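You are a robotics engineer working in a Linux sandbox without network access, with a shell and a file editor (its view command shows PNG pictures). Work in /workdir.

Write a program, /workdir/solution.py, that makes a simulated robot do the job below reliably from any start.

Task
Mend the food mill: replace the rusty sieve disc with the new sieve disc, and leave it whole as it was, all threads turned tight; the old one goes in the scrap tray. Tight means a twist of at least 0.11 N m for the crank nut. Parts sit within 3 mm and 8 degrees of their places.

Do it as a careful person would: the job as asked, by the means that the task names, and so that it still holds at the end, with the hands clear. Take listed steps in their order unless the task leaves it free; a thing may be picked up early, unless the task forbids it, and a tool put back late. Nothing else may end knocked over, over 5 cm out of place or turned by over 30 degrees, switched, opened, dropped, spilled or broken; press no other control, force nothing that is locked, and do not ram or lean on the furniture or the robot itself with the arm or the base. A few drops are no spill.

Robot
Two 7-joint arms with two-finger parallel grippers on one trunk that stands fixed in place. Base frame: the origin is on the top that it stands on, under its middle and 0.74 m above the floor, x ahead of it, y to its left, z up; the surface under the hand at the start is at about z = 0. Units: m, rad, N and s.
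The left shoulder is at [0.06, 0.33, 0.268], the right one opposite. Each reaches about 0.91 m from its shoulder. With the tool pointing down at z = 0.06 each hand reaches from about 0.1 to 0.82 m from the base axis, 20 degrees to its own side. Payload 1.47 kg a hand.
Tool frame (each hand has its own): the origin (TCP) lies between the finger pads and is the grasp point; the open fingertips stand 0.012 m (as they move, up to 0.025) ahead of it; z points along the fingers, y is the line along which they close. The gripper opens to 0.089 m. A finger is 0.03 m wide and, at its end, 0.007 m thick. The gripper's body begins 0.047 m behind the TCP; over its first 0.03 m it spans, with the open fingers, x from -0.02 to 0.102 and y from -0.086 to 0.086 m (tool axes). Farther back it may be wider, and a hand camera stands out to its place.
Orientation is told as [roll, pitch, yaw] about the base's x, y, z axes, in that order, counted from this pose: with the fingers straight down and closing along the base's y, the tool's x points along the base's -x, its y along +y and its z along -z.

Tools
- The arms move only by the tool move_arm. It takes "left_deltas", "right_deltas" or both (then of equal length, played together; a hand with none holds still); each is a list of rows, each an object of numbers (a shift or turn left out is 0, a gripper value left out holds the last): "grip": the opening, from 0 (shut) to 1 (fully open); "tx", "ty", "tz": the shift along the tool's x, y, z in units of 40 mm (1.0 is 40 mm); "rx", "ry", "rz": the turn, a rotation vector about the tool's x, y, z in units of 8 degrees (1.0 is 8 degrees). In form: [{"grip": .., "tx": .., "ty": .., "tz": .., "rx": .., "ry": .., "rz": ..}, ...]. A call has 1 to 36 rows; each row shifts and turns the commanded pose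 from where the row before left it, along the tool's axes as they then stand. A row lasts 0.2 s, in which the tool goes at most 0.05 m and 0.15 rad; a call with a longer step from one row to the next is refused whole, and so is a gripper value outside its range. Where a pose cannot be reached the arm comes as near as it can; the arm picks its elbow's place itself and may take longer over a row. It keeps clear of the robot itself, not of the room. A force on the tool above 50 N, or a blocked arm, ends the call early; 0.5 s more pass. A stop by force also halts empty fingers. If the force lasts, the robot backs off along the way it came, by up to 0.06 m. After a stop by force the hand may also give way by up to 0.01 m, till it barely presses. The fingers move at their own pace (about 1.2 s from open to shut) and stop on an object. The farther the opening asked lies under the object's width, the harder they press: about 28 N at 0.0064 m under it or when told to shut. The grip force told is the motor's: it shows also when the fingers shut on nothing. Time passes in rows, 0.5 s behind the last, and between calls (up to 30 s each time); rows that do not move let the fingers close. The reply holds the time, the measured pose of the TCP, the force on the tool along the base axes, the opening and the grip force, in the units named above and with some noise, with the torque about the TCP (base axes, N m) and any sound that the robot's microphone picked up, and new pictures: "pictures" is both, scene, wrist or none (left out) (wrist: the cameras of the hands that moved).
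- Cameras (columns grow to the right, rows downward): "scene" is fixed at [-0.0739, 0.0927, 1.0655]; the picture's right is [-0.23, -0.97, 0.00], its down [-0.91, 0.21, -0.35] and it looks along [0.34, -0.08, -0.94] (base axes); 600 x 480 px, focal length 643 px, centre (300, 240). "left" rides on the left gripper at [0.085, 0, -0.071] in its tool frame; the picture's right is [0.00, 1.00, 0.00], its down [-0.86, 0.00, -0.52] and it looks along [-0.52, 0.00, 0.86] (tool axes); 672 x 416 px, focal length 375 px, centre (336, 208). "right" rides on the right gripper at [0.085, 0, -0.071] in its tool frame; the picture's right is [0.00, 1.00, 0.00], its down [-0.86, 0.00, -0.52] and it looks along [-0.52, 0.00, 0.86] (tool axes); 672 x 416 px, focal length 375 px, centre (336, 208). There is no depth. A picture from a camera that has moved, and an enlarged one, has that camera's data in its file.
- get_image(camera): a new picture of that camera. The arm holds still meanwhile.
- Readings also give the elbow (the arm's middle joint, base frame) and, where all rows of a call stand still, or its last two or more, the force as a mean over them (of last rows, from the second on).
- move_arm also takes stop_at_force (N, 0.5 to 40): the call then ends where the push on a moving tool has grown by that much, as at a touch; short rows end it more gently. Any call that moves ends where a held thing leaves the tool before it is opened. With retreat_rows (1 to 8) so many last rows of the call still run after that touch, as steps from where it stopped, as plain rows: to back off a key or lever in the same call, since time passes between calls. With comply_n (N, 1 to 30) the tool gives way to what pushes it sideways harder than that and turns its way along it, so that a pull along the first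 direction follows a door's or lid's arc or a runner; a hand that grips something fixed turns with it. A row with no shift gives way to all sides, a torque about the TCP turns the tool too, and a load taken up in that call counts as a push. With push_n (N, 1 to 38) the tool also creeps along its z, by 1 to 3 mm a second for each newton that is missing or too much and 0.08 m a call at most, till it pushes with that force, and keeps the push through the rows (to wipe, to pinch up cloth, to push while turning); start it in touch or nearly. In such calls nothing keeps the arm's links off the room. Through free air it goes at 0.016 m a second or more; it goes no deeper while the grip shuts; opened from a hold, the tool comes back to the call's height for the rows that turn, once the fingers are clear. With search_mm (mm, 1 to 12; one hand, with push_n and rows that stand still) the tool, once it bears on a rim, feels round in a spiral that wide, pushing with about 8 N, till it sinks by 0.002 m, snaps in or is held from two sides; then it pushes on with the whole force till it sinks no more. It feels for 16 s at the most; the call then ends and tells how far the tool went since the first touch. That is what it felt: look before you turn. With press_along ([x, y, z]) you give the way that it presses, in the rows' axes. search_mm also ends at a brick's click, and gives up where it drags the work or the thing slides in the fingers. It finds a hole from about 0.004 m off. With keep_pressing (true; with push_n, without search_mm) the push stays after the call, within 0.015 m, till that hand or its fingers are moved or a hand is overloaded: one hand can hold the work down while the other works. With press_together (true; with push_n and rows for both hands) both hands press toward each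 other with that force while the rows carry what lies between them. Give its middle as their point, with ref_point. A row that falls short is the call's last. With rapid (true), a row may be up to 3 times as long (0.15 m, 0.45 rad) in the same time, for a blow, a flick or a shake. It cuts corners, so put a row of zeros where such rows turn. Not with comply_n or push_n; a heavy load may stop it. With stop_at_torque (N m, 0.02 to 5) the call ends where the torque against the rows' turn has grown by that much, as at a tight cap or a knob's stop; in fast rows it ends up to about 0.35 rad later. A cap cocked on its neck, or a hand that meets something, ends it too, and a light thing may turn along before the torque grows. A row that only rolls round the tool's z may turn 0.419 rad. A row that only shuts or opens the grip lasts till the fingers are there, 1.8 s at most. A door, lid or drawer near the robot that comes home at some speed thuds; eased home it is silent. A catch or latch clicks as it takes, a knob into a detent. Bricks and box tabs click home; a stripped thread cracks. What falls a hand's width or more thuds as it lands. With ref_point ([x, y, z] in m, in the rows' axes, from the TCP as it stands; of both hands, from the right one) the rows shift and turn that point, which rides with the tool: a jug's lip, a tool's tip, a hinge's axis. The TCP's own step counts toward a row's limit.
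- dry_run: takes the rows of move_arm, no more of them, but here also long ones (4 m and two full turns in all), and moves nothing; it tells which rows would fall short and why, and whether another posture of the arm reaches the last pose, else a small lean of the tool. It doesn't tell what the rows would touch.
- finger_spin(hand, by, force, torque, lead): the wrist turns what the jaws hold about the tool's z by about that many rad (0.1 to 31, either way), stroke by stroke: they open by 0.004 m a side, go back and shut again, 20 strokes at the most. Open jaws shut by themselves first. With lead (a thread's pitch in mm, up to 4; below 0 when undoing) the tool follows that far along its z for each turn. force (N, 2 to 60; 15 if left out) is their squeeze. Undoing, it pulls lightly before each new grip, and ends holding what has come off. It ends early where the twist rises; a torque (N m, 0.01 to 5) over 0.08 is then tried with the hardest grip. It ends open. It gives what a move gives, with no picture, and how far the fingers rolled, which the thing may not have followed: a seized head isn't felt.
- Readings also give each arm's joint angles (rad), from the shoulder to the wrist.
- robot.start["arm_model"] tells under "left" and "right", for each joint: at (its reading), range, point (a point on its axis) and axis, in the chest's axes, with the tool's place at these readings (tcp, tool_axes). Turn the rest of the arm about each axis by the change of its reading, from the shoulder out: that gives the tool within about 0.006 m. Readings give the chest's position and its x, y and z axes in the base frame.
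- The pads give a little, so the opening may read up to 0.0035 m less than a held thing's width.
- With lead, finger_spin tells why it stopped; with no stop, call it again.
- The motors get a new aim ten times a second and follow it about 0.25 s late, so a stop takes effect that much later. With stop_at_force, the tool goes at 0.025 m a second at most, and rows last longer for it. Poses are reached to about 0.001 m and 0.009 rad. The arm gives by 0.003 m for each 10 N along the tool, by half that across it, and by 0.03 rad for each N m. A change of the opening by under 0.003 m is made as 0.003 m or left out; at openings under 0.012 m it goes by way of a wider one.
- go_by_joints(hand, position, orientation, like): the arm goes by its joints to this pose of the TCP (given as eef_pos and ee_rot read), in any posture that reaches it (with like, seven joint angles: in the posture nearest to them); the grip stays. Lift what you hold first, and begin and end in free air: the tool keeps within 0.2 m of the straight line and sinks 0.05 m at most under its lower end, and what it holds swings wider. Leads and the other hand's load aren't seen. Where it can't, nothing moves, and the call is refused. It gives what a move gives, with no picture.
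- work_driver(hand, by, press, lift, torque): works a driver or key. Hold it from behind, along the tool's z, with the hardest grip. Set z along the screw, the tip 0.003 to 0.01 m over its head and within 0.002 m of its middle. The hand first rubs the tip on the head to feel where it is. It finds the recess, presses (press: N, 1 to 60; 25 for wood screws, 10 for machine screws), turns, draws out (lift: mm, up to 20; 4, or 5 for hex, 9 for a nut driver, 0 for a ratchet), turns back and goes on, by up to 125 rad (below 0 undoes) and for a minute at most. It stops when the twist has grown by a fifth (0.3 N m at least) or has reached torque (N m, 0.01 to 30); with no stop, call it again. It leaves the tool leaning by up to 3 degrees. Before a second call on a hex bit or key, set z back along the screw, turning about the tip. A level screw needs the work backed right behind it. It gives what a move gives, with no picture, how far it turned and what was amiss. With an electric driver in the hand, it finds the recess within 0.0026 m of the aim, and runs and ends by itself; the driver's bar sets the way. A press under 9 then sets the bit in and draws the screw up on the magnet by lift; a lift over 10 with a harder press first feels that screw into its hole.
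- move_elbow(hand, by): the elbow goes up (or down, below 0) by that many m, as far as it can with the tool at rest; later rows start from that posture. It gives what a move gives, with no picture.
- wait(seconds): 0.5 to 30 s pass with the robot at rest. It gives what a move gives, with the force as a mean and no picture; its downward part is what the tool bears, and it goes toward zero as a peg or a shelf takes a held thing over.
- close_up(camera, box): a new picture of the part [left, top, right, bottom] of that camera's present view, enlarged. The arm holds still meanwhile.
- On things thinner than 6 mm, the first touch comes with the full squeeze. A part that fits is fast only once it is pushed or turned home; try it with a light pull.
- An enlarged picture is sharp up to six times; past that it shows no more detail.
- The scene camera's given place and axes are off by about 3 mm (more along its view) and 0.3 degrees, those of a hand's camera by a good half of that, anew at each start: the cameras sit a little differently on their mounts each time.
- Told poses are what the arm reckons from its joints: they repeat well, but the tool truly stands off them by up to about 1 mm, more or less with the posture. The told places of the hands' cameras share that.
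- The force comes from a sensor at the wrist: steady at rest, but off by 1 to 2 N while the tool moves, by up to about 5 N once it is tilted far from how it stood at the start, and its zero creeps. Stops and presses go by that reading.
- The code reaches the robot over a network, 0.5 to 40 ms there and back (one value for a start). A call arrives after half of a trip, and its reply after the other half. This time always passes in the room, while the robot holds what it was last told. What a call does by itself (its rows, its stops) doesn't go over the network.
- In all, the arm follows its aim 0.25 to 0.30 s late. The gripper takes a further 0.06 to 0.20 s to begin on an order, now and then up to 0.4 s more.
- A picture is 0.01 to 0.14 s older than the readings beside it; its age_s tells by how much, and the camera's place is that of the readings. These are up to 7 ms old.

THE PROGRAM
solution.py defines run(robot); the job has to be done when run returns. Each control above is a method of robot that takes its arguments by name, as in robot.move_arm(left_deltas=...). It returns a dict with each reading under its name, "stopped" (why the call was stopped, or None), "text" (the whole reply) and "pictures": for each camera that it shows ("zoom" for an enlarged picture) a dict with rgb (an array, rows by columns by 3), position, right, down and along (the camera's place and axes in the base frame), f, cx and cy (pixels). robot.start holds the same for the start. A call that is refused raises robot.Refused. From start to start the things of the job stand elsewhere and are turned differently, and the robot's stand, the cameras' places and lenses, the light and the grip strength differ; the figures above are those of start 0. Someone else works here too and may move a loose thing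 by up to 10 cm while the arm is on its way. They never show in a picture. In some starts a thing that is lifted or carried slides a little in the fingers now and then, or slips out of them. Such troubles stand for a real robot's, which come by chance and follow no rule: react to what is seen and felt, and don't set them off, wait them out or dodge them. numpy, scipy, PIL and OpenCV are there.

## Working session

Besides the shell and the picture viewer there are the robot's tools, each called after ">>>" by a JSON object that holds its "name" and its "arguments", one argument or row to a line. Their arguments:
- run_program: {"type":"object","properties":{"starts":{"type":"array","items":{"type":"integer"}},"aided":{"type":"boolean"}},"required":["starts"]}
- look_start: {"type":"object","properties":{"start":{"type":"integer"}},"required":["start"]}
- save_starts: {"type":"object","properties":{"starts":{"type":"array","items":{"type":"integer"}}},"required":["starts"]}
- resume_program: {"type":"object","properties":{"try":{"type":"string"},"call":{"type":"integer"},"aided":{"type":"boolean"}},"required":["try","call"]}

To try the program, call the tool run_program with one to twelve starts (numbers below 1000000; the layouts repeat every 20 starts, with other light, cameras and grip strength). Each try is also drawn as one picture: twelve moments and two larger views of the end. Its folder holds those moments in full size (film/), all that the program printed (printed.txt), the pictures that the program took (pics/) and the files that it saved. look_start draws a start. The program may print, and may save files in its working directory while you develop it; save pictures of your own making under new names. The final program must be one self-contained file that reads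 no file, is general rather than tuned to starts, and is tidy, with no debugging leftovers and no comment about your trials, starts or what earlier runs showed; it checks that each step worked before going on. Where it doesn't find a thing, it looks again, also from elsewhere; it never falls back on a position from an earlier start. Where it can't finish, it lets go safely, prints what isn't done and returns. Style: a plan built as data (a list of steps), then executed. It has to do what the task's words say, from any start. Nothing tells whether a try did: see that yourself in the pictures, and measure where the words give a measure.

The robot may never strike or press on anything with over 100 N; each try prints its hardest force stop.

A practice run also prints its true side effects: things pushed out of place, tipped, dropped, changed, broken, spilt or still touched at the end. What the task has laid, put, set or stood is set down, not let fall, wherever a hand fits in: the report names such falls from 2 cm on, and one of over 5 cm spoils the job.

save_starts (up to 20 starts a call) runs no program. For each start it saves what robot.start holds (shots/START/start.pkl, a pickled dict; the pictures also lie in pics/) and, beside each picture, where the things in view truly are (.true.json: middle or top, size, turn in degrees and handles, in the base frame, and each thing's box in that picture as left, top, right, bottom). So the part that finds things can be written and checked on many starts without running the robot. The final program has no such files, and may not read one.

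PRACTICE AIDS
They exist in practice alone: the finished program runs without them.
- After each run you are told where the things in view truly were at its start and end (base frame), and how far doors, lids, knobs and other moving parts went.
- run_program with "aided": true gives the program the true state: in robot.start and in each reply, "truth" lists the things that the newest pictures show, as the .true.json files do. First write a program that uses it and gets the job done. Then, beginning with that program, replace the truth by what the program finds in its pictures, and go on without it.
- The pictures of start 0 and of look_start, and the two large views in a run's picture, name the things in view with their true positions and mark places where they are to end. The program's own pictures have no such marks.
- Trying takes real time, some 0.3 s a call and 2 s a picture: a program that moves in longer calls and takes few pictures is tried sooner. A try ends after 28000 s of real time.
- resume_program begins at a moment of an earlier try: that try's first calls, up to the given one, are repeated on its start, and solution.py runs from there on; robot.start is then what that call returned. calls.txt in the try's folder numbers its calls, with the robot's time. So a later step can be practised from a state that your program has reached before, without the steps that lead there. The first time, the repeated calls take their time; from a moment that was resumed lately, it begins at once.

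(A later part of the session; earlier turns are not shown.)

```bash
cd /workdir && cat src/a_head.py src/b_shape.py src/c_things.py src/d_view.py
```

```text
"""Mends the food mill: takes it apart, swaps the sieve disc and builds it up again.

Everything is found in the pictures of the hand cameras, by fitting edge models of the things.
Units are m, rad, N and s; places are in the robot's base frame. A hand's frame has its origin
at the TCP and the base's axes when the fingers point down: z runs from the fingers to the wrist,
y is the line along which they close, and the camera stands out towards -x.
"""
import copy
from dataclasses import dataclass, field

import cv2
import numpy as np
from scipy.spatial.transform import Rotation

UP = np.array([0.0, 0.0, 1.0])


class Trouble(Exception):
    """Something did not go as planned; the step may be tried again."""


# ---------------------------------------------------------------- geometry

def wrap(angle, period=2 * np.pi):
    return (angle + period / 2) % period - period / 2


def heading(angle):
    return np.array([np.cos(angle), np.sin(angle), 0.0])


def turned(vector):
    return Rotation.from_rotvec(vector).as_matrix()


def at_height(point, z):
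    return np.array([point[0], point[1], z])


def apart(a, b):
    """Distance of two places as seen from above."""
    return float(np.hypot(a[0] - b[0], a[1] - b[1]))


def ring(radius, z, count, x=0.0):
    angles = (np.arange(count) + 0.5) * 2 * np.pi / count
    return np.c_[x + radius * np.cos(angles), radius * np.sin(angles), np.full(count, z)]


@dataclass
class Pose:
    p: np.ndarray = field(default_factory=lambda: np.zeros(3))
    R: np.ndarray = field(default_factory=lambda: np.eye(3))

    @staticmethod
    def at(point, yaw=0.0, pitch=0.0):
        return Pose(np.array(point, float), turned(yaw * UP) @ turned([0, pitch, 0]))

    def __matmul__(self, other):
        return Pose(self.p + self.R @ other.p, self.R @ other.R)

    def inverse(self):
        return Pose(-self.R.T @ self.p, self.R.T)

    def apply(self, points):
        return np.asarray(points) @ self.R.T + self.p

    def raised(self, by):
        return Pose(self.p + by * UP, self.R)

    def nudged(self, step, pivot):
        """Shifted by step[:3] and turned by step[3:] (outer axes) about a point of its own."""
        R = turned(step[3:]) @ self.R
        return Pose(self.apply(pivot) + step[:3] - R @ pivot, R)

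    def angle_to(self, other):
        return float(np.arccos(np.clip((np.trace(self.R.T @ other.R) - 1) / 2, -1, 1)))

    @property
    def yaw(self):
        return float(np.arctan2(self.R[1, 0] - self.R[0, 1], self.R[0, 0] + self.R[1, 1]))

    @property
    def lean(self):
        """The turn that is left without the yaw, as a rotation vector."""
        return Rotation.from_matrix(turned(-self.yaw * UP) @ self.R).as_rotvec()

    @property
    def tilt(self):
        return float(np.arccos(np.clip(self.R[2, 2], -1, 1)))


# ---------------------------------------------------------------- shapes

class Shape:
    """The edges of a thing, in its own frame, and the solids that may hide edges."""

    def __init__(self, middle):
        self.middle = np.array(middle, float)
        self.points, self.tangents = np.zeros((0, 3)), np.zeros((0, 3))
        self.tubes, self.solids = [], []

    def edge(self, points, tangents):
        self.points = np.vstack([self.points, points])
        self.tangents = np.vstack([self.tangents, tangents])

    def circle(self, radius, z, count, x=0.0):
        self.edge(ring(radius, z, count, x), np.cross(UP, ring(1.0, 0.0, count)))

    def line(self, a, b, count):
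        a, b = np.array(a, float), np.array(b, float)
        self.edge(a + np.linspace(0.12, 0.88, count)[:, None] * (b - a),
                  np.tile((b - a) / np.linalg.norm(b - a), (count, 1)))

    def square(self, half, z, count):
        corners = ring(half * np.sqrt(2), z, 4)
        for k in range(4):
            self.line(corners[k - 1], corners[k], count)

    def tube(self, radius, a, b, count):
        """A round rod from a to b, of which the outline is seen."""
        self.tubes.append((radius, np.array(a, float), np.array(b, float), count))

    def cylinder(self, radius, z0, z1, x=0.0):
        self.solids.append(lambda p: (np.hypot(p[..., 0] - x, p[..., 1]) < radius) & (p[..., 2] > z0) & (p[..., 2] < z1))

    def box(self, low, high, frame=Pose()):
        def inside(p):
            p = frame.inverse().apply(p)
            return np.all((p > low) & (p < high), axis=-1)
        self.solids.append(inside)

    def outline(self, pose, eye):
        """Edge points and their tangents in the thing's own frame, as seen from eye."""
        eye = pose.inverse().apply(eye)
        points, tangents = [self.points], [self.tangents]
        for radius, a, b, count in self.tubes:
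            axis = (b - a) / np.linalg.norm(b - a)
            out = (eye - a) - axis * ((eye - a) @ axis)
            distance = np.linalg.norm(out)
            if distance < 2 * radius:
                continue
            out, c = out / distance, radius / distance
            for side in (-1, 1):
                offset = radius * (c * out + side * np.sqrt(1 - c * c) * np.cross(axis, out))
                points.append(a + offset + np.linspace(0.08, 0.92, count)[:, None] * (b - a))
                tangents.append(np.tile(axis, (count, 1)))
        return np.vstack(points), np.vstack(tangents)

    def hides(self, pose, points, eye):
        """Which of the points this thing, standing at pose, hides from the eye."""
        back = pose.inverse()
        points, eye = back.apply(points), back.apply(eye)
        rays = eye - points
        rays /= np.linalg.norm(rays, axis=1, keepdims=True)
        steps = np.r_[np.arange(0.0012, 0.02, 0.0008), np.arange(0.02, 0.17, 0.0025)]
        probes = points[:, None] + steps[None, :, None] * rays[:, None]
        hidden = np.zeros(len(points), bool)
        for inside in self.solids:
            hidden |= inside(probes).any(axis=1)
        return hidden


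# ---------------------------------------------------------------- the things of the job
# Each has its origin on its axis, level with its underside. The mill's handle points along its -x.

RIM_Z, RIM_RADIUS, POST_TOP, PITCH = 0.0922, 0.0919, 0.119, 0.00125
TRAY_FLOOR = 0.004


def rim_shape():
    shape = Shape((0, 0, RIM_Z))
    shape.circle(RIM_RADIUS, RIM_Z, 110)
    shape.circle(0.0867, RIM_Z, 110)
    shape.cylinder(0.004, 0.03, POST_TOP)
    return shape


def handle_shape():
    shape = Shape((0, 0, RIM_Z))
    shape.tube(0.011, (-0.115, 0, 0.0815), (-0.198, 0, 0.0815), 16)
    for y in (-0.01, 0.01):
        shape.line((-0.093, y, 0.0833), (-0.111, y, 0.0833), 4)
    return shape


def tray_shape():
    shape = Shape((0, 0, 0.02))
    shape.square(0.0798, 0.02, 24)
    shape.square(0.0772, 0.02, 16)
    return shape


def disc_shape():
    shape = Shape((0, 0, 0.008))
    shape.circle(0.0589, 0.0035, 90)
    shape.circle(0.011, 0.0035, 16)
    shape.circle(0.011, 0.02, 24)
    shape.circle(0.0045, 0.02, 12)
    shape.tube(0.011, (0, 0, 0.0035), (0, 0, 0.02), 4)
    shape.cylinder(0.0585, 0.0, 0.0031)
    shape.cylinder(0.0106, 0.0, 0.0197)
    return shape


def paddle_shape():
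    shape = Shape((0, 0, 0.03))
    shape.circle(0.015, 0.018, 20)
    shape.circle(0.015, 0.0257, 30)
    shape.tube(0.015, (0, 0, 0.018), (0, 0, 0.0257), 3)
    shape.tube(0.011, (0, 0, 0.0257), (0, 0, 0.0578), 10)
    shape.circle(0.011, 0.0578, 24)
    shape.square(0.0075, 0.0578, 5)
    shape.square(0.0075, 0.068, 9)
    shape.circle(0.0045, 0.068, 12)
    for corner in ring(0.0075 * np.sqrt(2), 0.0578, 4):
        shape.line(corner, at_height(corner, 0.068), 3)
    shape.cylinder(0.0146, 0.018, 0.0254)
    shape.cylinder(0.0106, 0.025, 0.0575)
    shape.box((-0.0072, -0.0072, 0.057), (0.0072, 0.0072, 0.0677))
    for k in range(3):
        blade = Pose.at((0, 0, 0.0136), k * 2 * np.pi / 3) @ Pose(R=turned([0.76, 0, 0]))
        corners = blade.apply([(0.014, -0.009, 0), (0.0507, -0.0167, 0), (0.0507, 0.0154, 0), (0.014, 0.0145, 0)])
        for a, b, count in zip(corners, corners[1:], (9, 6, 9)):
            shape.line(a, b, count)
        shape.box((0.014, -0.008, -0.0006), (0.049, 0.013, 0.0006), blade)
    return shape


def crank_shape():
    shape = Shape((0.03, 0, 0.01))
    shape.circle(0.0163, 0.0014, 30)
    shape.circle(0.0164, 0.014, 44)
    shape.tube(0.0164, (0, 0, 0.0014), (0, 0, 0.014), 4)
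    shape.square(0.0081, 0.014, 8)
    for y in (-0.008, 0.008):
        shape.line((0.012, y, 0.004), (0.068, y, 0.004), 14)
    shape.tube(0.0126, (0.0656, 0, 0.02), (0.0656, 0, 0.03), 4)
    shape.circle(0.0108, 0.0325, 14, x=0.0656)
    shape.cylinder(0.0159, 0.0017, 0.0137)
    shape.cylinder(0.0118, 0.016, 0.0305, x=0.0656)
    shape.cylinder(0.0065, 0.0, 0.017, x=0.0656)
    shape.box((0, -0.0077, 0.0003), (0.073, 0.0077, 0.0037))
    return shape


def nut_shape():
    shape = Shape((0, 0, 0.0085))
    shape.circle(0.0143, 0.017, 40)
    shape.circle(0.0143, 0.0036, 24)
    shape.circle(0.0043, 0.016, 12)
    shape.tube(0.0146, (0, 0, 0.0036), (0, 0, 0.017), 5)
    shape.cylinder(0.0135, 0.004, 0.0157)
    return shape


@dataclass(eq=False)
class Thing:
    name: str
    shape: Shape
    radius: float           # round the shape's middle
    fill: float             # the share of that circle that it covers
    colour: str
    patch: np.ndarray       # points on it that have that colour
    least: float = 0.42     # the quality from which on a fit counts
    period: float = 0.0     # the turn after which it looks the same; 0 if it is round
    width: float = 0.0      # between the fingers
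    grip_z: float = 0.0     # the TCP's height over its underside, when held
    seat_z: float = 0.0     # its underside's height in the mill
    entry_z: float = POST_TOP   # that height where it begins to slide on
    play: float = 0.0012    # how far it may be off there


RIM, HANDLE = rim_shape(), handle_shape()
TRAY = Thing('scrap tray', tray_shape(), 0.11, 0.65, 'yellow', tray_shape().points[::2] * [0.99, 0.99, 1], 0.5, np.pi / 2)
OLD_DISC, NEW_DISC = (Thing(name, disc_shape(), 0.06, 0.9, colour, ring(0.045, 0.0035, 40), least,
                            width=0.0215, grip_z=0.032, seat_z=0.032)
                      for name, colour, least in (('rusty sieve disc', 'rust', 0.38), ('new sieve disc', 'grey', 0.5)))
PADDLE = Thing('paddle', paddle_shape(), 0.055, 0.25, 'any', ring(0.006, 0.068, 8), 0.42, 2 * np.pi,
               width=0.0218, grip_z=0.064, seat_z=0.036, entry_z=POST_TOP - 0.018)
CRANK = Thing('crank', crank_shape(), 0.05, 0.25, 'red', ring(0.005, 0.03, 8, x=0.0656), 0.52, 2 * np.pi,
              width=0.0329, grip_z=0.028, seat_z=0.094, entry_z=0.104, play=0.0006)
NUT = Thing('crank nut', nut_shape(), 0.017, 0.8, 'black', ring(0.01, 0.017, 12), 0.4,
            width=0.0287, grip_z=0.0275, seat_z=0.1087)


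# ---------------------------------------------------------------- pictures

COLOURS = {     # by the logarithms of red over green and of blue over green, and by green itself
    'any': lambda r, b, g: g >= 0,
    'red': lambda r, b, g: r > 0.5,
    'yellow': lambda r, b, g: (b < -0.4) & (r < 0.4),
    'rust': lambda r, b, g: (r > 0.12) & (r - b > 0.3),
    'grey': lambda r, b, g: (np.abs(r) < 0.2) & (r - b < 0.3),
    'black': lambda r, b, g: (np.abs(r) < 0.22) & (g < 105),
}


def finger_reach(opening):
    """How far the fingertips stand ahead of the TCP."""
    return float(np.interp(opening, [0, 0.02, 0.033, 0.05, 0.07, 0.089], [0.0246, 0.0256, 0.025, 0.0231, 0.019, 0.0126]))


def finger_corners(opening, side):
    """Boxes (as corner points in the hand's frame) that enclose one finger."""
    tip, inner = -finger_reach(opening) - 0.0015, opening / 2 - 0.0005
    boxes = [(0.0165, 0.0095, 0.0, 0.022), (0.0175, 0.016, 0.02, 0.045), (0.0185, 0.033, 0.04, 0.058), (0.0185, 0.06, 0.056, 0.075)]
    return [np.array([[x, side * y, tip + z] for x in (-half, half) for y in (inner, inner + thick) for z in (z0, z1)])
            for half, thick, z0, z1 in boxes]


def sample(image, x, y, nearest=False):
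    """The image's values at these columns and rows; zero outside."""
    count, width = x.size, 1024
    maps = np.full((2, count // width + 1, width), -9, np.float32)
    maps.reshape(2, -1)[:, :count] = np.clip(x, -9, 9000).ravel(), np.clip(y, -9, 9000).ravel()
    values = cv2.remap(image, maps[0], maps[1], cv2.INTER_NEAREST if nearest else cv2.INTER_LINEAR)
    return values.reshape((-1,) + image.shape[2:])[:count].reshape(x.shape + image.shape[2:])


class View:
    """A picture with its camera. mount is the camera's true place in the frame of its told one."""

    def __init__(self, picture, hand_pose, opening, mount):
        rgb = np.asarray(picture['rgb'], np.float32)
        axes = np.array([picture['right'], picture['down'], picture['along']], float).T
        self.told = Pose(np.array(picture['position'], float), Rotation.from_matrix(axes).as_matrix())
        self.camera, self.hand_pose = self.told @ mount, hand_pose
        self.f, self.centre = picture['f'], np.array([picture['cx'], picture['cy']]) - 0.5
        self.tone = cv2.GaussianBlur(np.log(rgb + 25), (0, 0), 0.8)
        smooth = cv2.GaussianBlur(rgb, (0, 0), 1.2)
        self.tint = np.dstack([np.log((smooth[..., [0, 2]] + 10) / (smooth[..., [1]] + 10)), smooth[..., 1]])
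        self.free = np.ones(rgb.shape[:2], np.uint8)
        for corners in finger_corners(opening, -1) + finger_corners(opening, 1):
            cv2.fillConvexPoly(self.free, cv2.convexHull(self.project(hand_pose.apply(corners)).astype(np.int32)), 0)
        self.free[:3] = self.free[-3:] = self.free[:, :3] = self.free[:, -3:] = 0
        self.table_tint = None
        self._fields = {}

    def in_hand_frame(self):
        view = copy.copy(self)
        view.camera = self.hand_pose.inverse() @ self.camera
        return view

    def project(self, points):
        local = self.camera.inverse().apply(points)
        return self.centre + self.f * local[..., :2] / np.maximum(local[..., 2:], 0.005)

    def pixel_size(self, point):
        return float(np.linalg.norm(point - self.camera.p)) / self.f

    def at(self, image, points):
        pixels = self.project(points)
        return sample(image, pixels[..., 0], pixels[..., 1], nearest=True)

    def sees(self, points):
        return self.at(self.free, points) > 0

    def commonest_tint(self):
        """The commonest colour that is not a grey: from high above the table, the table's."""
        tints = self.tint[self.free > 0][::7, :2]
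        tints = tints[np.linalg.norm(tints, axis=1) > 0.18]
        if len(tints) < 500:
            raise Trouble('the table is not in view')
        counts, r, b = np.histogram2d(*tints.T, bins=24, range=[(-1.2, 1.2)] * 2)
        i, j = np.unravel_index(counts.argmax(), counts.shape)
        return np.median(tints[np.linalg.norm(tints - (r[i] + 0.05, b[j] + 0.05), axis=1) < 0.15], axis=0)

    def shows_table(self, points):
        off = np.linalg.norm(self.at(self.tint, points)[..., :2] - self.table_tint, axis=-1)
        return self.sees(points) & (off < 0.45 * np.linalg.norm(self.table_tint))

    def open_to(self, points, others):
        """Which of the points are in view and not hidden by one of the other (shape, pose)."""
        keep = self.sees(points)
        for shape, pose in others:
            if keep.any():
                keep[keep] = ~shape.hides(pose, points[keep], self.camera.p)
        return keep

    def shows(self, colour, points, others=()):
        """Of the points that can be seen, the share that has this colour."""
        if not COLOURS[colour](*self.at(self.tint, points).T).any():
            return 0.0
        tints = self.at(self.tint, points[self.open_to(points, others)])
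        return float(COLOURS[colour](*tints.T).sum() / max(len(tints), 4))

    def edge_field(self, blur=0.0):
        """Per pixel, the edge's direction as a doubled angle, with a length of 0 to 1 for its clearness."""
        if blur not in self._fields:
            if blur:
                self._fields[blur] = cv2.GaussianBlur(self.edge_field(), (0, 0), blur) * float(np.hypot(1, blur / 1.5))
            else:
                gx, gy = (cv2.Sobel(self.tone, cv2.CV_32F, *order) / 8 for order in ((1, 0), (0, 1)))
                xx, yy, xy = (gx * gx).sum(2), (gy * gy).sum(2), (gx * gy).sum(2)
                weight = self.free / (xx + yy + 0.06 ** 2)
                self._fields[blur] = np.dstack([(xx - yy) * weight, 2 * xy * weight]).astype(np.float32)
        return self._fields[blur]

    def normals(self, points, tangents):
        pixels = self.project(points)
        along = self.project(points + 1e-4 * tangents) - pixels
        along /= np.linalg.norm(along, axis=-1, keepdims=True) + 1e-9
        return pixels, np.stack([-along[..., 1], along[..., 0]], -1)

    def edges(self, shape, pose, others=(), in_view=True):
        """The shape's edge points and tangents (own frame) that neither it nor the other (shape, pose) hide."""
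        points, tangents = shape.outline(pose, self.camera.p)
        keep = self.sees(pose.apply(points)) if in_view else np.ones(len(points), bool)
        for other, where in [(shape, pose), *others]:
            keep[keep] = ~other.hides(where, pose.apply(points[keep]), self.camera.p)
        return points[keep], tangents[keep]

    def agreement(self, points, tangents, shifts=np.zeros((1, 3)), blur=0.0):
        """For each shift, the sum of how well the picture's edges lie along the given ones (up to 1 each)."""
        _, n = self.normals(points, tangents)
        doubled = np.c_[n[:, 0] ** 2 - n[:, 1] ** 2, 2 * n[:, 0] * n[:, 1]].astype(np.float32).ravel()
        local = self.camera.inverse().apply(points).astype(np.float32)
        shifts = (shifts @ self.camera.R).astype(np.float32)
        sums = []
        for chunk in np.array_split(shifts, len(shifts) // 2000 + 1):
            x, y, z = (local[None, :, k] + chunk[:, None, k] for k in range(3))
            scale = np.float32(self.f) / np.maximum(z, np.float32(0.005))
            found = sample(self.edge_field(blur), x * scale + float(self.centre[0]), y * scale + float(self.centre[1]))
            sums.append(found.reshape(len(chunk), -1) @ doubled)
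        return np.concatenate(sums)

    def pull(self, points, tangents, reach):
        """Where the picture's edges within reach (pixels) pull these points to: targets, normals, weights."""
        pixels, normals = self.normals(points, tangents)
        offsets = np.arange(-round(2 * reach) - 2, round(2 * reach) + 3) / 2
        across = pixels[:, None] + offsets[None, :, None] * normals[:, None]
        side = np.c_[normals[:, 1], -normals[:, 0]][:, None]
        profile = sum(sample(self.tone, *np.moveaxis(across + k * side, -1, 0)) for k in (-2, -1, 0, 1, 2)) / 5
        slope = np.linalg.norm(profile[:, 2:] - profile[:, :-2], axis=2)
        before, middle, after = slope[:, :-2], slope[:, 1:-1], slope[:, 2:]
        merit = np.sqrt(middle) * ((middle >= before) & (middle > after)) * np.exp(-(offsets[2:-2] / reach) ** 2)
        best = np.arange(len(pixels)), merit.argmax(axis=1)
        bend = np.minimum((before - 2 * middle + after)[best], -1e-6)
        offset = offsets[2:-2][best[1]] + np.clip(0.5 * (before - after)[best] / bend, -0.5, 0.5) / 2
        clearness = (merit[best] > 0) * middle[best] ** 2 / (middle[best] ** 2 + 0.05 ** 2)
        return pixels + offset[:, None] * normals, normals, np.sqrt(clearness / (1 + (2 * offset / reach) ** 2)) / 2

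    def misfit(self, points, pull):
        targets, normals, weights = pull
        return ((self.project(points) - targets) * normals).sum(1) * weights
```

```bash
cd /workdir && cat src/e_find.py src/f_hand.py
```

```text
# ---------------------------------------------------------------- fitting shapes to pictures

FLAT = np.array([0.005, 0.005, 0, 0, 0, 0.1])       # slack of x, y, z and the turns for a thing that stands


def quality(views, shape, pose, others=()):
    """How well the pictures show the shape's edges, from 0 to 1; a shape that is mostly out of view counts less."""
    total, count = 0.0, 0
    for view in views:
        points, tangents = view.edges(shape, pose, others)
        total += view.agreement(pose.apply(points), tangents @ pose.R.T)[0]
        count += len(points)
    return float(total / max(count, 0.2 * len(shape.points), 16))


def search(views, shape, guesses, span, others=()):
    """Slides each guessed pose over a grid (span: half its sides); gives the best place of each, best first."""
    span = np.array(span, float)
    pixel = min(view.pixel_size(guesses[0].apply(shape.middle)) for view in views)
    places = 40000 / len(guesses) if span.max() > 0.05 else 600
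    step = max(1.6 * pixel, 2 * (np.prod(span[span > 0]) / places) ** (1 / np.count_nonzero(span)))
    shifts = np.stack(np.meshgrid(*[np.arange(-round(s / step), round(s / step) + 1) * step for s in span]), -1).reshape(-1, 3)
    found = []
    for pose in guesses:
        scores, count = 0.0, 1
        for view in views:
            points, tangents = view.edges(shape, pose, others, in_view=False)
            blur = round(step / view.pixel_size(pose.apply(shape.middle))) / 2
            scores = scores + view.agreement(pose.apply(points), tangents @ pose.R.T, shifts, blur)
            count += len(points)
        found.append((scores.max() / count, Pose(pose.p + shifts[scores.argmax()], pose.R)))
    return [pose for _, pose in sorted(found, key=lambda item: -item[0])]


def gauss_newton(misfit, state, slack):
    """One step for the state, whose parts may stray from zero by about slack (0: fixed)."""
    free = np.flatnonzero(slack)
    base = misfit(state)
    columns = np.array([(misfit(state + 1e-5 * np.eye(len(state))[k]) - base) / 1e-5 for k in free]).T
    prior = 1 / np.asarray(slack, float)[free] ** 2
    state = state.copy()
    state[free] -= np.linalg.solve(columns.T @ columns + np.diag(prior), columns.T @ base + prior * state[free])
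    return state


def refine(views, shape, guess, slack, others=()):
    """The pose near guess that lays the shape's edges on those of the views."""
    state = np.zeros(6)
    for turn, reach in enumerate((4, 3, 2, 2, 1.5, 1.5)):
        pose = guess.nudged(state, shape.middle)
        if turn % 3 == 0:
            edges = [(view, *view.edges(shape, pose, others)) for view in views]
        pulls = [(view, points, view.pull(pose.apply(points), tangents @ pose.R.T, reach))
                 for view, points, tangents in edges if len(points) >= 10]
        if not pulls:
            break
        state = gauss_newton(lambda trial: np.concatenate([view.misfit(guess.nudged(trial, shape.middle).apply(points), pull)
                                                           for view, points, pull in pulls]), state, slack)
    return guess.nudged(state, shape.middle)


def locate(views, shape, guesses, span, slack, others=()):
    """Searches round the guesses and refines the best few; gives the best quality with its pose."""
    chosen = []
    for pose in search(views, shape, guesses, span, others):
        if len(chosen) < 4 or len(chosen) < 6 and all(pose.angle_to(other) > 0.3 for other in chosen):
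            chosen.append(pose)
    fits = [refine(views, shape, pose, slack, others) for pose in chosen]
    return max(((quality(views, shape, pose, others), pose) for pose in fits), key=lambda item: item[0])


def calibrate(views, centre):
    """From views of the rim with the hand turned different ways: the camera's mount and the rim's centre."""
    def rim_for(state):
        for view in views:
            view.camera = view.told @ Pose(state[:3], turned(state[3:6]))
        return Pose(centre + np.r_[state[6:], 0])

    def misfit(state):
        rim = rim_for(state)
        return np.concatenate([view.misfit(rim.apply(points), pull) for view, points, pull in pulls])

    rims = [locate([view], RIM, [Pose(centre)], (0.008, 0.008, 0.006), (0.005, 0.005, 0.005, 0.01, 0.01, 0))[1] for view in views]
    state = np.zeros(8)
    for reach in (2, 3, 3, 2, 2, 1.5, 1.5):
        pulls = []
        for view, rim in zip(views, rims):
            points, tangents = view.edges(RIM, rim)
            pulls.append((view, points, view.pull(rim.apply(points), tangents @ rim.R.T, reach)))
        state = gauss_newton(misfit, state, [0.003] * 3 + [0.004] * 3 + [0.01] * 2)
        rims = [rim_for(state)] * len(views)
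    return Pose(state[:3], turned(state[3:6])), rims[0].p


# ---------------------------------------------------------------- finding the things

ROBOT_FEET = [(0.06, 0.33), (0.06, -0.33), (0.0, 0.0)]


def find_rim(views, near, span, others=(), depth=0.0):
    """The foot of the mill's axis, within span of near; depth is the doubt about the camera's height."""
    score, pose = locate(views, RIM, [Pose(near)], (span, span, depth), (0.01, 0.01, depth, 0, 0, 0), others)
    note('rim', score, pose.p)  #D
    return at_height(pose.p, 0.0) if score > 0.5 else None


def find_handle(views, centre, others=()):
    """The yaw of the mill that stands at centre, from its red handle."""
    spine = np.linspace((-0.12, 0, 0.09), (-0.195, 0, 0.09), 16)
    guesses = [Pose.at(centre, yaw) for yaw in np.radians(np.arange(0, 360, 0.75))]
    guesses = [pose for pose in guesses if any(view.shows('red', pose.apply(spine), others) > 0.8 for view in views)]
    if not guesses:
        return None
    pose = refine(views, HANDLE, max(guesses, key=lambda guess: quality(views, HANDLE, guess, others)), (0, 0, 0, 0, 0, 0.1), others)
    note('handle', quality(views, HANDLE, pose, others), np.degrees(pose.yaw))  #D
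    return pose.yaw if quality(views, HANDLE, pose, others) > 0.5 else None


def blots(view, thing, near, span):
    """Places round near where something of about the thing's size lies on the bare table, likeliest first."""
    cell = 0.004
    steps = np.arange(-span - thing.radius - 0.03, span + thing.radius + 0.03, cell)
    grid = np.stack(np.meshgrid(near[0] + steps, near[1] + steps, [thing.shape.middle[2]]), -1)[:, :, 0]
    table = view.shows_table(grid).astype(np.float32)
    cover = view.sees(grid) - table
    reach = int((thing.radius + 0.022) / cell)
    radii = cell * np.hypot(*np.mgrid[-reach:reach + 1, -reach:reach + 1])
    inner, outer = radii < thing.radius, (radii > thing.radius + 0.006) & (radii < thing.radius + 0.022)
    fill, spill, bare = (cv2.filter2D(image, -1, kernel / kernel.sum(), borderType=cv2.BORDER_CONSTANT)
                         for image, kernel in ((cover, inner), (cover, outer), (table, outer)))
    score = cv2.GaussianBlur((fill - spill) / thing.fill, (0, 0), max(1.0, 0.2 * thing.radius / cell))
    peaks = (score >= cv2.dilate(score, np.ones((9, 9)))) & (score > 0.25) & (bare > 0.25)
    peaks &= np.linalg.norm(grid[..., :2] - near[:2], axis=-1) < span
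    for foot in ROBOT_FEET:
        peaks &= np.linalg.norm(grid[..., :2] - foot, axis=-1) > 0.09
    return grid[peaks][np.argsort(-score[peaks])][:5]


def yaws_of(thing, step=0.2):
    return np.linspace(0, thing.period, max(1, int(thing.period / step)), endpoint=False)


def about_middle(thing, middle, R):
    return Pose(middle - R @ thing.shape.middle, R)


def find_standing(view, thing, near, span, others=(), expected=None):
    """The quality and the pose of a thing that stands where it is expected, or on the table within span of near."""
    slack = FLAT * [1, 1, 1, 1, 1, thing.period > 0]
    fits = []
    if expected is not None:
        guesses = [expected.nudged(np.r_[np.zeros(5), yaw], thing.shape.middle) for yaw in ((-0.2, 0, 0.2) if thing.period else (0,))]
        fits.append(locate([view], thing.shape, guesses, (0.012, 0.012, 0), slack, others))
    if not fits or fits[0][0] < thing.least + 0.15:
        reach = max(0.012, 0.4 * thing.radius)
        for middle in blots(view, thing, near, span):
            guesses = [about_middle(thing, middle, turned(yaw * UP)) for yaw in yaws_of(thing)]
            fits.append(locate([view], thing.shape, guesses, (reach, reach, 0), slack, others))
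    note('standing', thing.name, [(round(s, 2), p.p.round(3), view.shows(thing.colour, p.apply(thing.patch), others)) for s, p in fits])  #D
    fits = [(score, pose) for score, pose in fits if score > thing.least and view.shows(thing.colour, pose.apply(thing.patch), others) > 0.45]
    return max(fits, key=lambda item: item[0], default=(0, None))


def find_near(views, part, expected, others=(), loose=False):
    """The part's pose at about the expected place, or None. A loose part may also be higher, lower or tipped."""
    slack = FLAT * [1, 1, 1, 1, 1, part.period > 0] + np.array([0, 0, 0.003, 0.03, 0.1, 0]) * loose
    pitches = (0, 0.12, 0.24, 0.36) if loose and part is CRANK else (expected.lean[1],)
    fits = []
    for turns in (np.arange(-2, 3) * 0.06, yaws_of(part, 0.1)) if part.period else ([0.0],):
        if not fits or fits[0][0] < part.least + 0.1:
            guesses = [Pose.at(expected.p, expected.yaw + turn, pitch) for pitch in pitches for turn in turns]
            fits.append(locate(views, part.shape, guesses, (0.006, 0.006, 0.004 * loose), slack, others))
    score, pose = max(fits, key=lambda fit: fit[0])
    note('near', part.name, score, pose.p * 1e3, np.degrees(pose.yaw), np.degrees(pose.lean), len(fits))  #D
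    return pose if score > part.least else None


def find_held(view, part, hold):
    """The part's pose in the hand's frame: as it last was, rolled between the pads, or slid; None if it is not seen."""
    views, twist = [view.in_hand_frame()], 0.04 if part.period else 0
    pivot = hold.inverse().apply([0, 0, -0.015])

    def guesses(start, axis, step, count):
        return [start.nudged(np.r_[0, 0, 0, k * step * axis], pivot) for k in range(-count, count + 1)]

    rolls = guesses(hold, hold.R[:, 2], 0.05, 7 if part.period else 0)
    score, kept = locate(views, part.shape, rolls, (0.004, 0, 0), (0.003, 0.0005, 0.0005, 0.01, 0.04, twist))
    swings = [pose for roll in rolls[1::2] or rolls for pose in guesses(roll, np.array([0, 1, 0]), 0.09, 5)]
    slid_score, slid = locate(views, part.shape, swings, (0.012, 0, 0.014), (0.003, 0.0005, 0.003, 0.01, 0.06, twist))
    note('held', part.name, score, kept.p * 1e3, np.degrees(kept.lean), np.degrees(kept.yaw - hold.yaw), '|', slid_score, slid.p * 1e3, np.degrees(slid.lean), np.degrees(slid.yaw - hold.yaw))  #D
    if max(score, slid_score) < part.least:
        return None
    return slid if slid_score > score + 0.05 else kept


# ---------------------------------------------------------------- the arms

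TO_TOOL = np.array([-1.0, 1.0, -1.0])       # from a hand's axes to its tool's
STILL = {'tx': 0.0}
FULL_OPENING = 0.0888
WRIST_LIMIT = 2.75
CLEAR_Z = 0.145                             # above the mill and all that lies on the table
LOOK_DOWN = 0.45                            # the pitch at which the camera looks about straight down


class Slipped(Trouble):
    """A part has left the fingers."""

    def __init__(self, part, pose):
        super().__init__(f'the {part.name} slipped out of the fingers')
        self.part, self.pose = part, pose


class OutOfReach(Trouble):
    """The arm fell short of a pose."""


class Link:
    """The robot, with its newest readings."""

    def __init__(self, robot):
        self.robot, self.readings = robot, dict(robot.start)

    def call(self, control, **arguments):
        try:
            reply = getattr(self.robot, control)(**arguments)
        except self.robot.Refused as refusal:
            raise Trouble(f'{control} was refused: {refusal}') from refusal
        self.readings.update(reply)
        log_call(self, control, arguments, reply)  #D
        return reply


def row_between(a, b):
    shift = TO_TOOL * (a.R.T @ (b.p - a.p)) / 0.04
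    turn = TO_TOOL * Rotation.from_matrix(a.R.T @ b.R).as_rotvec() / np.radians(8)
    return dict(zip(('tx', 'ty', 'tz', 'rx', 'ry', 'rz'), map(float, np.r_[shift, turn])))


def roll_rows(angle, rate, lead=0.0):
    """Rows that turn about the fingers' axis, anticlockwise from above, and rise by lead for each turn."""
    count = int(np.ceil(abs(angle) / rate))
    return [{'rz': float(-angle / count / np.radians(8)), 'tz': float(-lead * angle / count / (2 * np.pi) / 0.04)} for _ in range(count)]


def grip_row(opening):
    return {'grip': float(min(1.0, opening / FULL_OPENING))}


class Hand:
    """One arm. Its roll is the hand's yaw counted from the line out of its base; the wrist allows 0 to 2 pi."""

    def __init__(self, link, name):
        self.link, self.name = link, name
        self.side = 1 if name == 'left' else -1
        self.base = np.array([0.06, 0.33 * self.side, 0.0])
        self.mount, self.table_tint = None, None    # of its camera
        self.part, self.hold = None, None           # what it holds, with that part's pose in its frame

    def reading(self, name):
        return self.link.readings[f'{self.name}_{name}']

    @property
    def pose(self):
        return Pose(np.array(self.reading('eef_pos')), Rotation.from_euler('xyz', self.reading('ee_rot')).as_matrix())

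    @property
    def opening(self):
        return self.reading('opening')

    @property
    def wrist(self):
        return self.reading('joint angles')[6]

    @property
    def twist(self):
        return self.reading('wrist_torque')[2]

    def bearing(self, point):
        return float(np.arctan2(point[1] - self.base[1], point[0] - self.base[0]))

    def yaw_for(self, point, roll):
        return self.bearing(point) + self.side * roll

    def roll_for(self, point, yaw):
        return (self.side * (yaw - self.bearing(point))) % (2 * np.pi)

    @property
    def easy_roll(self):
        return float(np.clip(self.wrist + np.pi, 0.9, 5.4))

    def over(self, point, z, roll, pitch=0.0):
        return Pose.at(at_height(point, z), self.yaw_for(point, roll), pitch)

    def room_to_turn(self, direction):
        """How far the wrist can still turn anticlockwise (direction 1) or clockwise (-1)."""
        return WRIST_LIMIT - self.side * direction * self.wrist

    def play(self, rows, **options):
        """Plays the rows; tells whether a stop that the options ask for ended them."""
        for first in range(0, len(rows), 36):
            stopped = self.link.call('move_arm', **{f'{self.name}_deltas': rows[first:first + 36]}, **options)['stopped']
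            if self.part and self.opening < 0.008:
                part, self.part = self.part, None
                raise Slipped(part, self.pose @ self.hold)
            if stopped and options and 'asked' in stopped:
                return True
            if stopped:
                raise Trouble(stopped)
        return False

    def path(self, a, b, step):
        """Poses from a to b, the wrist's way round and wide of the arm's own base."""
        sweep, turn = wrap(self.bearing(b.p) - self.bearing(a.p)), wrap(b.yaw - a.yaw)
        if min(a.p[2], b.p[2]) > CLEAR_Z + 0.02:
            turn = min(turn + np.array([-2, 0, 2]) * np.pi,
                       key=lambda t: max(abs(self.wrist + self.side * (t - sweep)), 2.9) + 0.01 * abs(t))

        def place(share):
            point = a.p + share * (b.p - a.p)
            least = min(0.27, (1 - share) * apart(a.p, self.base) + share * apart(b.p, self.base))
            return point + heading(self.bearing(point)) * max(0.0, least - apart(point, self.base))

        length = 20 * np.linalg.norm(np.diff([place(share) for share in np.linspace(0, 1, 21)], axis=0), axis=1).max()
        count = max(1, int(np.ceil(max(length / step, np.hypot(turn, np.linalg.norm(b.lean - a.lean)) / 0.135))))
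        return [Pose(place(share), turned((a.yaw + share * turn) * UP) @ turned(a.lean + share * (b.lean - a.lean)))
                for share in np.arange(1, count + 1) / count]

    def rows_through(self, poses):
        return [row_between(a, b) for a, b in zip([self.pose] + poses, poses)]

    def go(self, target, step=0.035, opening=None):
        """Goes to the pose and comes to rest there."""
        rows = self.rows_through(self.path(self.pose, target, step))
        if opening is not None:
            rows[0].update(grip_row(opening))
        self.play(rows + [STILL] * 3)
        if np.linalg.norm(self.pose.p - target.p) > 0.008 or self.pose.angle_to(target) > 0.08:
            raise OutOfReach(f'the {self.name} hand fell short of {target.p.round(3)}')

    def settle(self, target, tolerance):
        for _ in range(5):
            if apart(self.pose.p, target.p) < tolerance and self.pose.angle_to(target) < 0.012:
                return
            self.go(target)

    def feel(self, target, force, slowly=0.01, crawl=0.002):
        """Goes to the pose, at a crawl over the last stretch; tells whether it met a push before."""
        here = self.pose
        way = np.linalg.norm(target.p - here.p)
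        near = Pose(target.p + (here.p - target.p) * slowly / way, target.R) if way > slowly else here
        poses = ([] if near is here else self.path(here, near, 0.005)) + self.path(near, target, crawl)
        return self.play(self.rows_through(poses), stop_at_force=force)

    def slide(self, target, force, slowly=0.01):
        """Feels on through a passing drag; tells whether it got there."""
        for _ in range(4):
            before = self.pose.p
            if not self.feel(target, force, slowly):
                return True
            if np.linalg.norm(self.pose.p - before) < 0.002:
                break
        return False

    @property
    def clear_height(self):
        """The height of the TCP from which on the fingers and their part pass over everything."""
        lowest = (self.pose @ self.hold).apply(self.part.shape.points)[:, 2].min() - self.pose.p[2] if self.part else 0
        return CLEAR_Z - min(lowest, -0.026)

    def rise(self, by_feel=False):
        """Straight up to the clear height."""
        here = self.pose
        up = Pose(at_height(here.p, self.clear_height), here.R)
        if here.p[2] > up.p[2] - 0.006:
            return
        if not by_feel:
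            self.go(up, step=0.02)
        elif not self.slide(up, 7, slowly=0.001):
            raise Trouble(f'the {self.name} hand is caught')

    def travel(self, target, opening=None):
        """Goes to the pose over whatever is in the way."""
        if apart(self.pose.p, target.p) > 0.02 or self.pose.angle_to(target) > 0.3:
            self.rise()
            above = Pose(at_height(target.p, max(target.p[2], self.clear_height)), target.R)
            try:
                self.go(above, opening=opening)
            except OutOfReach:
                self.swing_to(above)
            if above.p[2] == target.p[2]:
                return
        elif opening is not None:
            self.play([grip_row(opening)])
        if target.p[2] < min(self.pose.p[2] - 0.01, self.clear_height) and self.feel(target, 6, slowly=0.001):
            raise Trouble(f'the {self.name} hand met something on its way down')
        self.go(target, step=0.02)

    def swing_to(self, target):
        """Reaches the pose in the arm's natural posture, high over the table."""
        self.go(Pose(at_height(self.pose.p, max(self.pose.p[2], self.clear_height + 0.1)), self.pose.R))
        high = Pose(at_height(target.p, max(target.p[2], self.pose.p[2])), target.R)
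        like = [-self.side * self.bearing(target.p), -0.5, 0.0, 2.4, 0.0, 1.3, self.roll_for(target.p, target.yaw) - np.pi]
        try:
            self.link.call('go_by_joints', hand=self.name, position=high.p.tolist(), like=[float(angle) for angle in like],
                           orientation=Rotation.from_matrix(high.R).as_euler('xyz').tolist())
        except Trouble as trouble:
            raise OutOfReach(str(trouble)) from trouble
        self.go(target)

    def rest(self):
        place = self.base + 0.32 * heading(self.side) + 0.36 * UP
        if np.linalg.norm(self.pose.p - place) > 0.03:
            self.travel(self.over(place, place[2], self.easy_roll))

    def shut_on(self, part):
        self.play([grip_row(0.0)])
        if abs(self.opening - part.width) > 0.003:
            raise Trouble(f'the fingers shut to {self.opening} m, not on the {part.name}')

    def let_go(self):
        self.part = None
        self.play([grip_row(max(self.opening + 0.016, 0.038))])

    def regrip(self, part, place, direction):
        """Opens a little, winds the wrist back for a stroke in that direction and shuts again at place."""
        upright = Pose.at(place, self.pose.yaw)
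        self.play([grip_row(part.width + 0.01)] + self.rows_through(self.path(self.pose, upright, 0.02))
                  + roll_rows(-direction * self.room_to_turn(-direction), 0.41) + [STILL, grip_row(0.0)])
        if abs(self.opening - part.width) > 0.003:
            raise Trouble(f'the {part.name} is no longer between the fingers')

    def tug(self):
        """Pulls lightly; tells whether what it holds is fast."""
        return self.feel(self.pose.raised(0.006), 3, crawl=0.0008)
```

```bash
cd /workdir && cat src/g_table.py src/i_plan.py devhooks.py build.py
```

```text
# ---------------------------------------------------------------- free room on the table

BODY = np.array([[x, y, 0] for x in np.linspace(-0.11, 0.025, 7) for y in np.linspace(-0.086, 0.086, 8)])


class Table:
    """A map of the places where the bare table, or a thing that is known, has been seen."""
    CELL = 0.01

    def __init__(self):
        self.grid = np.stack(np.meshgrid(np.arange(-0.1, 0.9, self.CELL), np.arange(-0.9, 0.9, self.CELL), [0]), -1)[:, :, 0]
        self.known = np.zeros(self.grid.shape[:2], bool)

    def distance(self, point):
        return np.linalg.norm(self.grid[..., :2] - point[:2], axis=-1)

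    def take_in(self, view):
        self.known |= view.shows_table(self.grid) & (self.distance(view.camera.p) < 1.5 * view.camera.p[2])

    def explain(self, circles):
        for centre, radius in circles:
            self.known |= self.distance(centre) < radius + 0.025

    def room(self, circles):
        """A function that gives, for points, the distance to the nearest circle or unknown place."""
        known = cv2.morphologyEx(self.known.astype(np.uint8), cv2.MORPH_CLOSE, np.ones((3, 3), np.uint8))
        room = cv2.distanceTransform(known, cv2.DIST_L2, 5) * self.CELL
        for centre, radius in circles:
            room = np.minimum(room, self.distance(centre) - radius).astype(np.float32)
        return lambda points: sample(room, *np.moveaxis((points - self.grid[0, 0])[..., :2] / self.CELL, -1, 0))


# ---------------------------------------------------------------- the plan

@dataclass
class Step:
    aim: str
    action: object
    arguments: tuple = ()
    tries: int = 5


PLAN = [
    Step('find the mill, the tray and the new disc', Job.survey, tries=2),
    Step('note how the mill is built', Job.study_mill),
    Step('undo the crank nut and lay it aside', Job.lay_aside, (NUT,)),
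    Step('lift the crank off and lay it aside', Job.lay_aside, (CRANK,)),
    Step('lift the paddle out and lay it aside', Job.lay_aside, (PADDLE,)),
    Step('put the rusty disc in the scrap tray', Job.scrap, (OLD_DISC,)),
    Step('put the new disc in', Job.fit, (NEW_DISC,)),
    Step('put the paddle back', Job.fit, (PADDLE,)),
    Step('put the crank back', Job.fit, (CRANK,)),
    Step('start the crank nut on its thread', Job.start_nut),
    Step('turn the crank nut tight', Job.tighten),
    Step('check that the mill is whole', Job.inspect, tries=2),
    Step('take the hands clear', Job.clear_hands),
]


def carry_out(job, step):
    """Tries the step, recovering after each trouble; tells whether it is done."""
    trouble = None
    for _ in range(step.tries):
        try:
            if trouble:
                job.recover(trouble)
            note('=====', step.aim); snapshot(job, step)  #D
            step.action(job, *step.arguments)
            return True
        except Trouble as new_trouble:
            trouble = new_trouble
            print(f'{step.aim}: {trouble}')
    return False


def run(robot):
    job = Job(robot)
    for number, step in enumerate(PLAN):
        if skip(job, number): continue  #D
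        if not carry_out(job, step):
            carry_out(job, Step('let go safely', Job.give_up, tries=3))
            print('Not done: ' + '; '.join(rest.aim for rest in PLAN[number:]))
            return
    print('The mill is mended.')


# ======== development hooks
import pickle as _pk, traceback as _tb, time as _time
np.set_printoptions(suppress=True, precision=4, linewidth=200)
_D = dict(n=0, t=0.0, truth={}, views=[], job=None, maps=[], pics=0)
_NAMES = {'new sieve disc': 'sieve disc', 'paddle': 'mill paddle', 'crank': 'mill crank'}
def _fmt(x):
    if isinstance(x, (float, np.floating)): return round(float(x), 4)
    if isinstance(x, np.ndarray): return x.round(4 if np.abs(x).max() < 1 else 1)
    return x
def note(*a): print(f"  [{_D['n']} {_D['t']:.0f}s]", *map(_fmt, a))
def log_call(link, control, arguments, reply):
    _D['n'] += 1; _D['t'] = reply.get('t', _D['t'])
    if reply.get('stopped') and 'asked' not in reply['stopped']: note('STOP', control, reply['stopped'])
    for k in reply:
        if 'sound' in k or 'hear' in k: note('SOUND', reply[k])
    if control == 'get_image': _D['truth'] = {t['name']: t for t in reply.get('truth') or []}
def log_view(job, hand, view):
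    _D['job'] = job
    P = lambda p: None if p is None else (p.p.copy(), p.R.copy())
    _D['views'].append(dict(n=_D['n'], hand=hand.name, pose=P(hand.pose), opening=hand.opening, mount=P(hand.mount), tint=hand.table_tint, part=hand.part and hand.part.name,
                            hold=P(hand.hold), mill=P(job.mill), fitted={k.name: P(v) for k, v in job.fitted.items()}, lying={k.name: P(v) for k, v in job.lying.items()}, truth=_D['truth'], joints=hand.reading('joint angles')))
    _pk.dump(_D['views'], open('views.pkl', 'wb'))
def log_map(job, spot, cost):
    note('spot', spot, cost)
    im = np.dstack([job.table.known * 200] * 3).astype(np.uint8)
    for c, r in job.footprints(): im[job.table.distance(c) < r] = (200, 100, 0)
    im[job.table.distance(spot) < 0.02] = (0, 0, 255)
    cv2.imwrite(f"map{_D['n']}.png", cv2.resize(im.transpose(1, 0, 2)[::-1, ::-1], None, fx=4, fy=4, interpolation=cv2.INTER_NEAREST))
def compare(name, pose):
    t = _D['truth'].get(_NAMES.get(name, name))
    if not t or 'centre' not in t or pose is None: return
    off = {'crank': (0.0317, 0, 0.0168), 'paddle': (0.009, 0, 0.034), 'food mill bowl': (-0.0513, 0.0085, 0.059), 'crank nut': (0, 0, 0.0085)}.get(name, (0, 0, 0.01))
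    a = np.radians(t['yaw'])
    c = Pose.at(pose.p, a + (0 if name in ('crank', 'paddle', 'food mill bowl') else 0)).apply(off) if name != 'crank' else pose.apply(off)
    note('   truth', name, 'err mm', ((c - t['centre']) * 1e3).round(1), 'yaw', round(np.degrees(pose.yaw), 1), t['yaw'], 'tilt', round(np.degrees(pose.tilt), 1), t['tilt'], 'at', t['centre'])
_run = run
def run(robot):
    try: _run(robot)
    except Exception: _tb.print_exc(); print(_tb.format_exc())
    note('end')
import io as _io, base64 as _b64, zlib as _zl
_THINGS = {t.name: t for t in (TRAY, OLD_DISC, NEW_DISC, PADDLE, CRANK, NUT)}
_RESUME = None
def snapshot(job, step):
    class P(_pk.Pickler):
        def persistent_id(self, o):
            if isinstance(o, Thing): return ('T', o.name)
            if isinstance(o, Link): return ('L',)
            if isinstance(o, Hand): return ('H', o.name)
            if isinstance(o, Pose): return ('P', o.p.tolist(), o.R.tolist())
            if isinstance(o, Table): return ('M', np.packbits(o.known).tobytes())
    f = _io.BytesIO(); P(f).dump((PLAN.index(step) if step in PLAN else -1, _D['n'], job.__dict__, job.left.__dict__, job.right.__dict__))
    open(f"state_{_D['n']}.txt", 'w').write(_b64.b64encode(_zl.compress(f.getvalue())).decode())
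def skip(job, number):
    global _RESUME
    if _RESUME is None: return False
    if isinstance(_RESUME, str):
        class U(_pk.Unpickler):
            def persistent_load(self, i):
                if i[0] == 'T': return _THINGS[i[1]]
                if i[0] == 'L': return job.left.link
                if i[0] == 'H': return hands[i[1]]
                if i[0] == 'P': return Pose(np.array(i[1]), np.array(i[2]))
                t = Table(); t.known = np.unpackbits(np.frombuffer(i[1], np.uint8))[:t.known.size].reshape(t.known.shape).astype(bool); return t
        hands = dict(left=job.left, right=job.right)
        _RESUME, _D['n'], j, l, r = U(_io.BytesIO(_zl.decompress(_b64.b64decode(_RESUME)))).load()
        job.__dict__.update(j); job.left.__dict__.update(l); job.right.__dict__.update(r)
    if number < _RESUME: return True
    _RESUME = None
    return False
import glob, sys, re
s=''.join(open(f).read() for f in sorted(glob.glob('/workdir/src/*.py')))
if 'final' in sys.argv: s=''.join(l for l in s.splitlines(True) if not l.rstrip().endswith('#D'))
else:
    s+=open('/workdir/devhooks.py').read()
    for f in sys.argv[1:]:
        s+= "\n_RESUME = %r\n" % open(f).read() if f.endswith('.txt') else open(f).read()
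compile(s,'solution.py','exec'); open('/workdir/solution.py','w').write(s); print(len(s.splitlines()),'lines')
```

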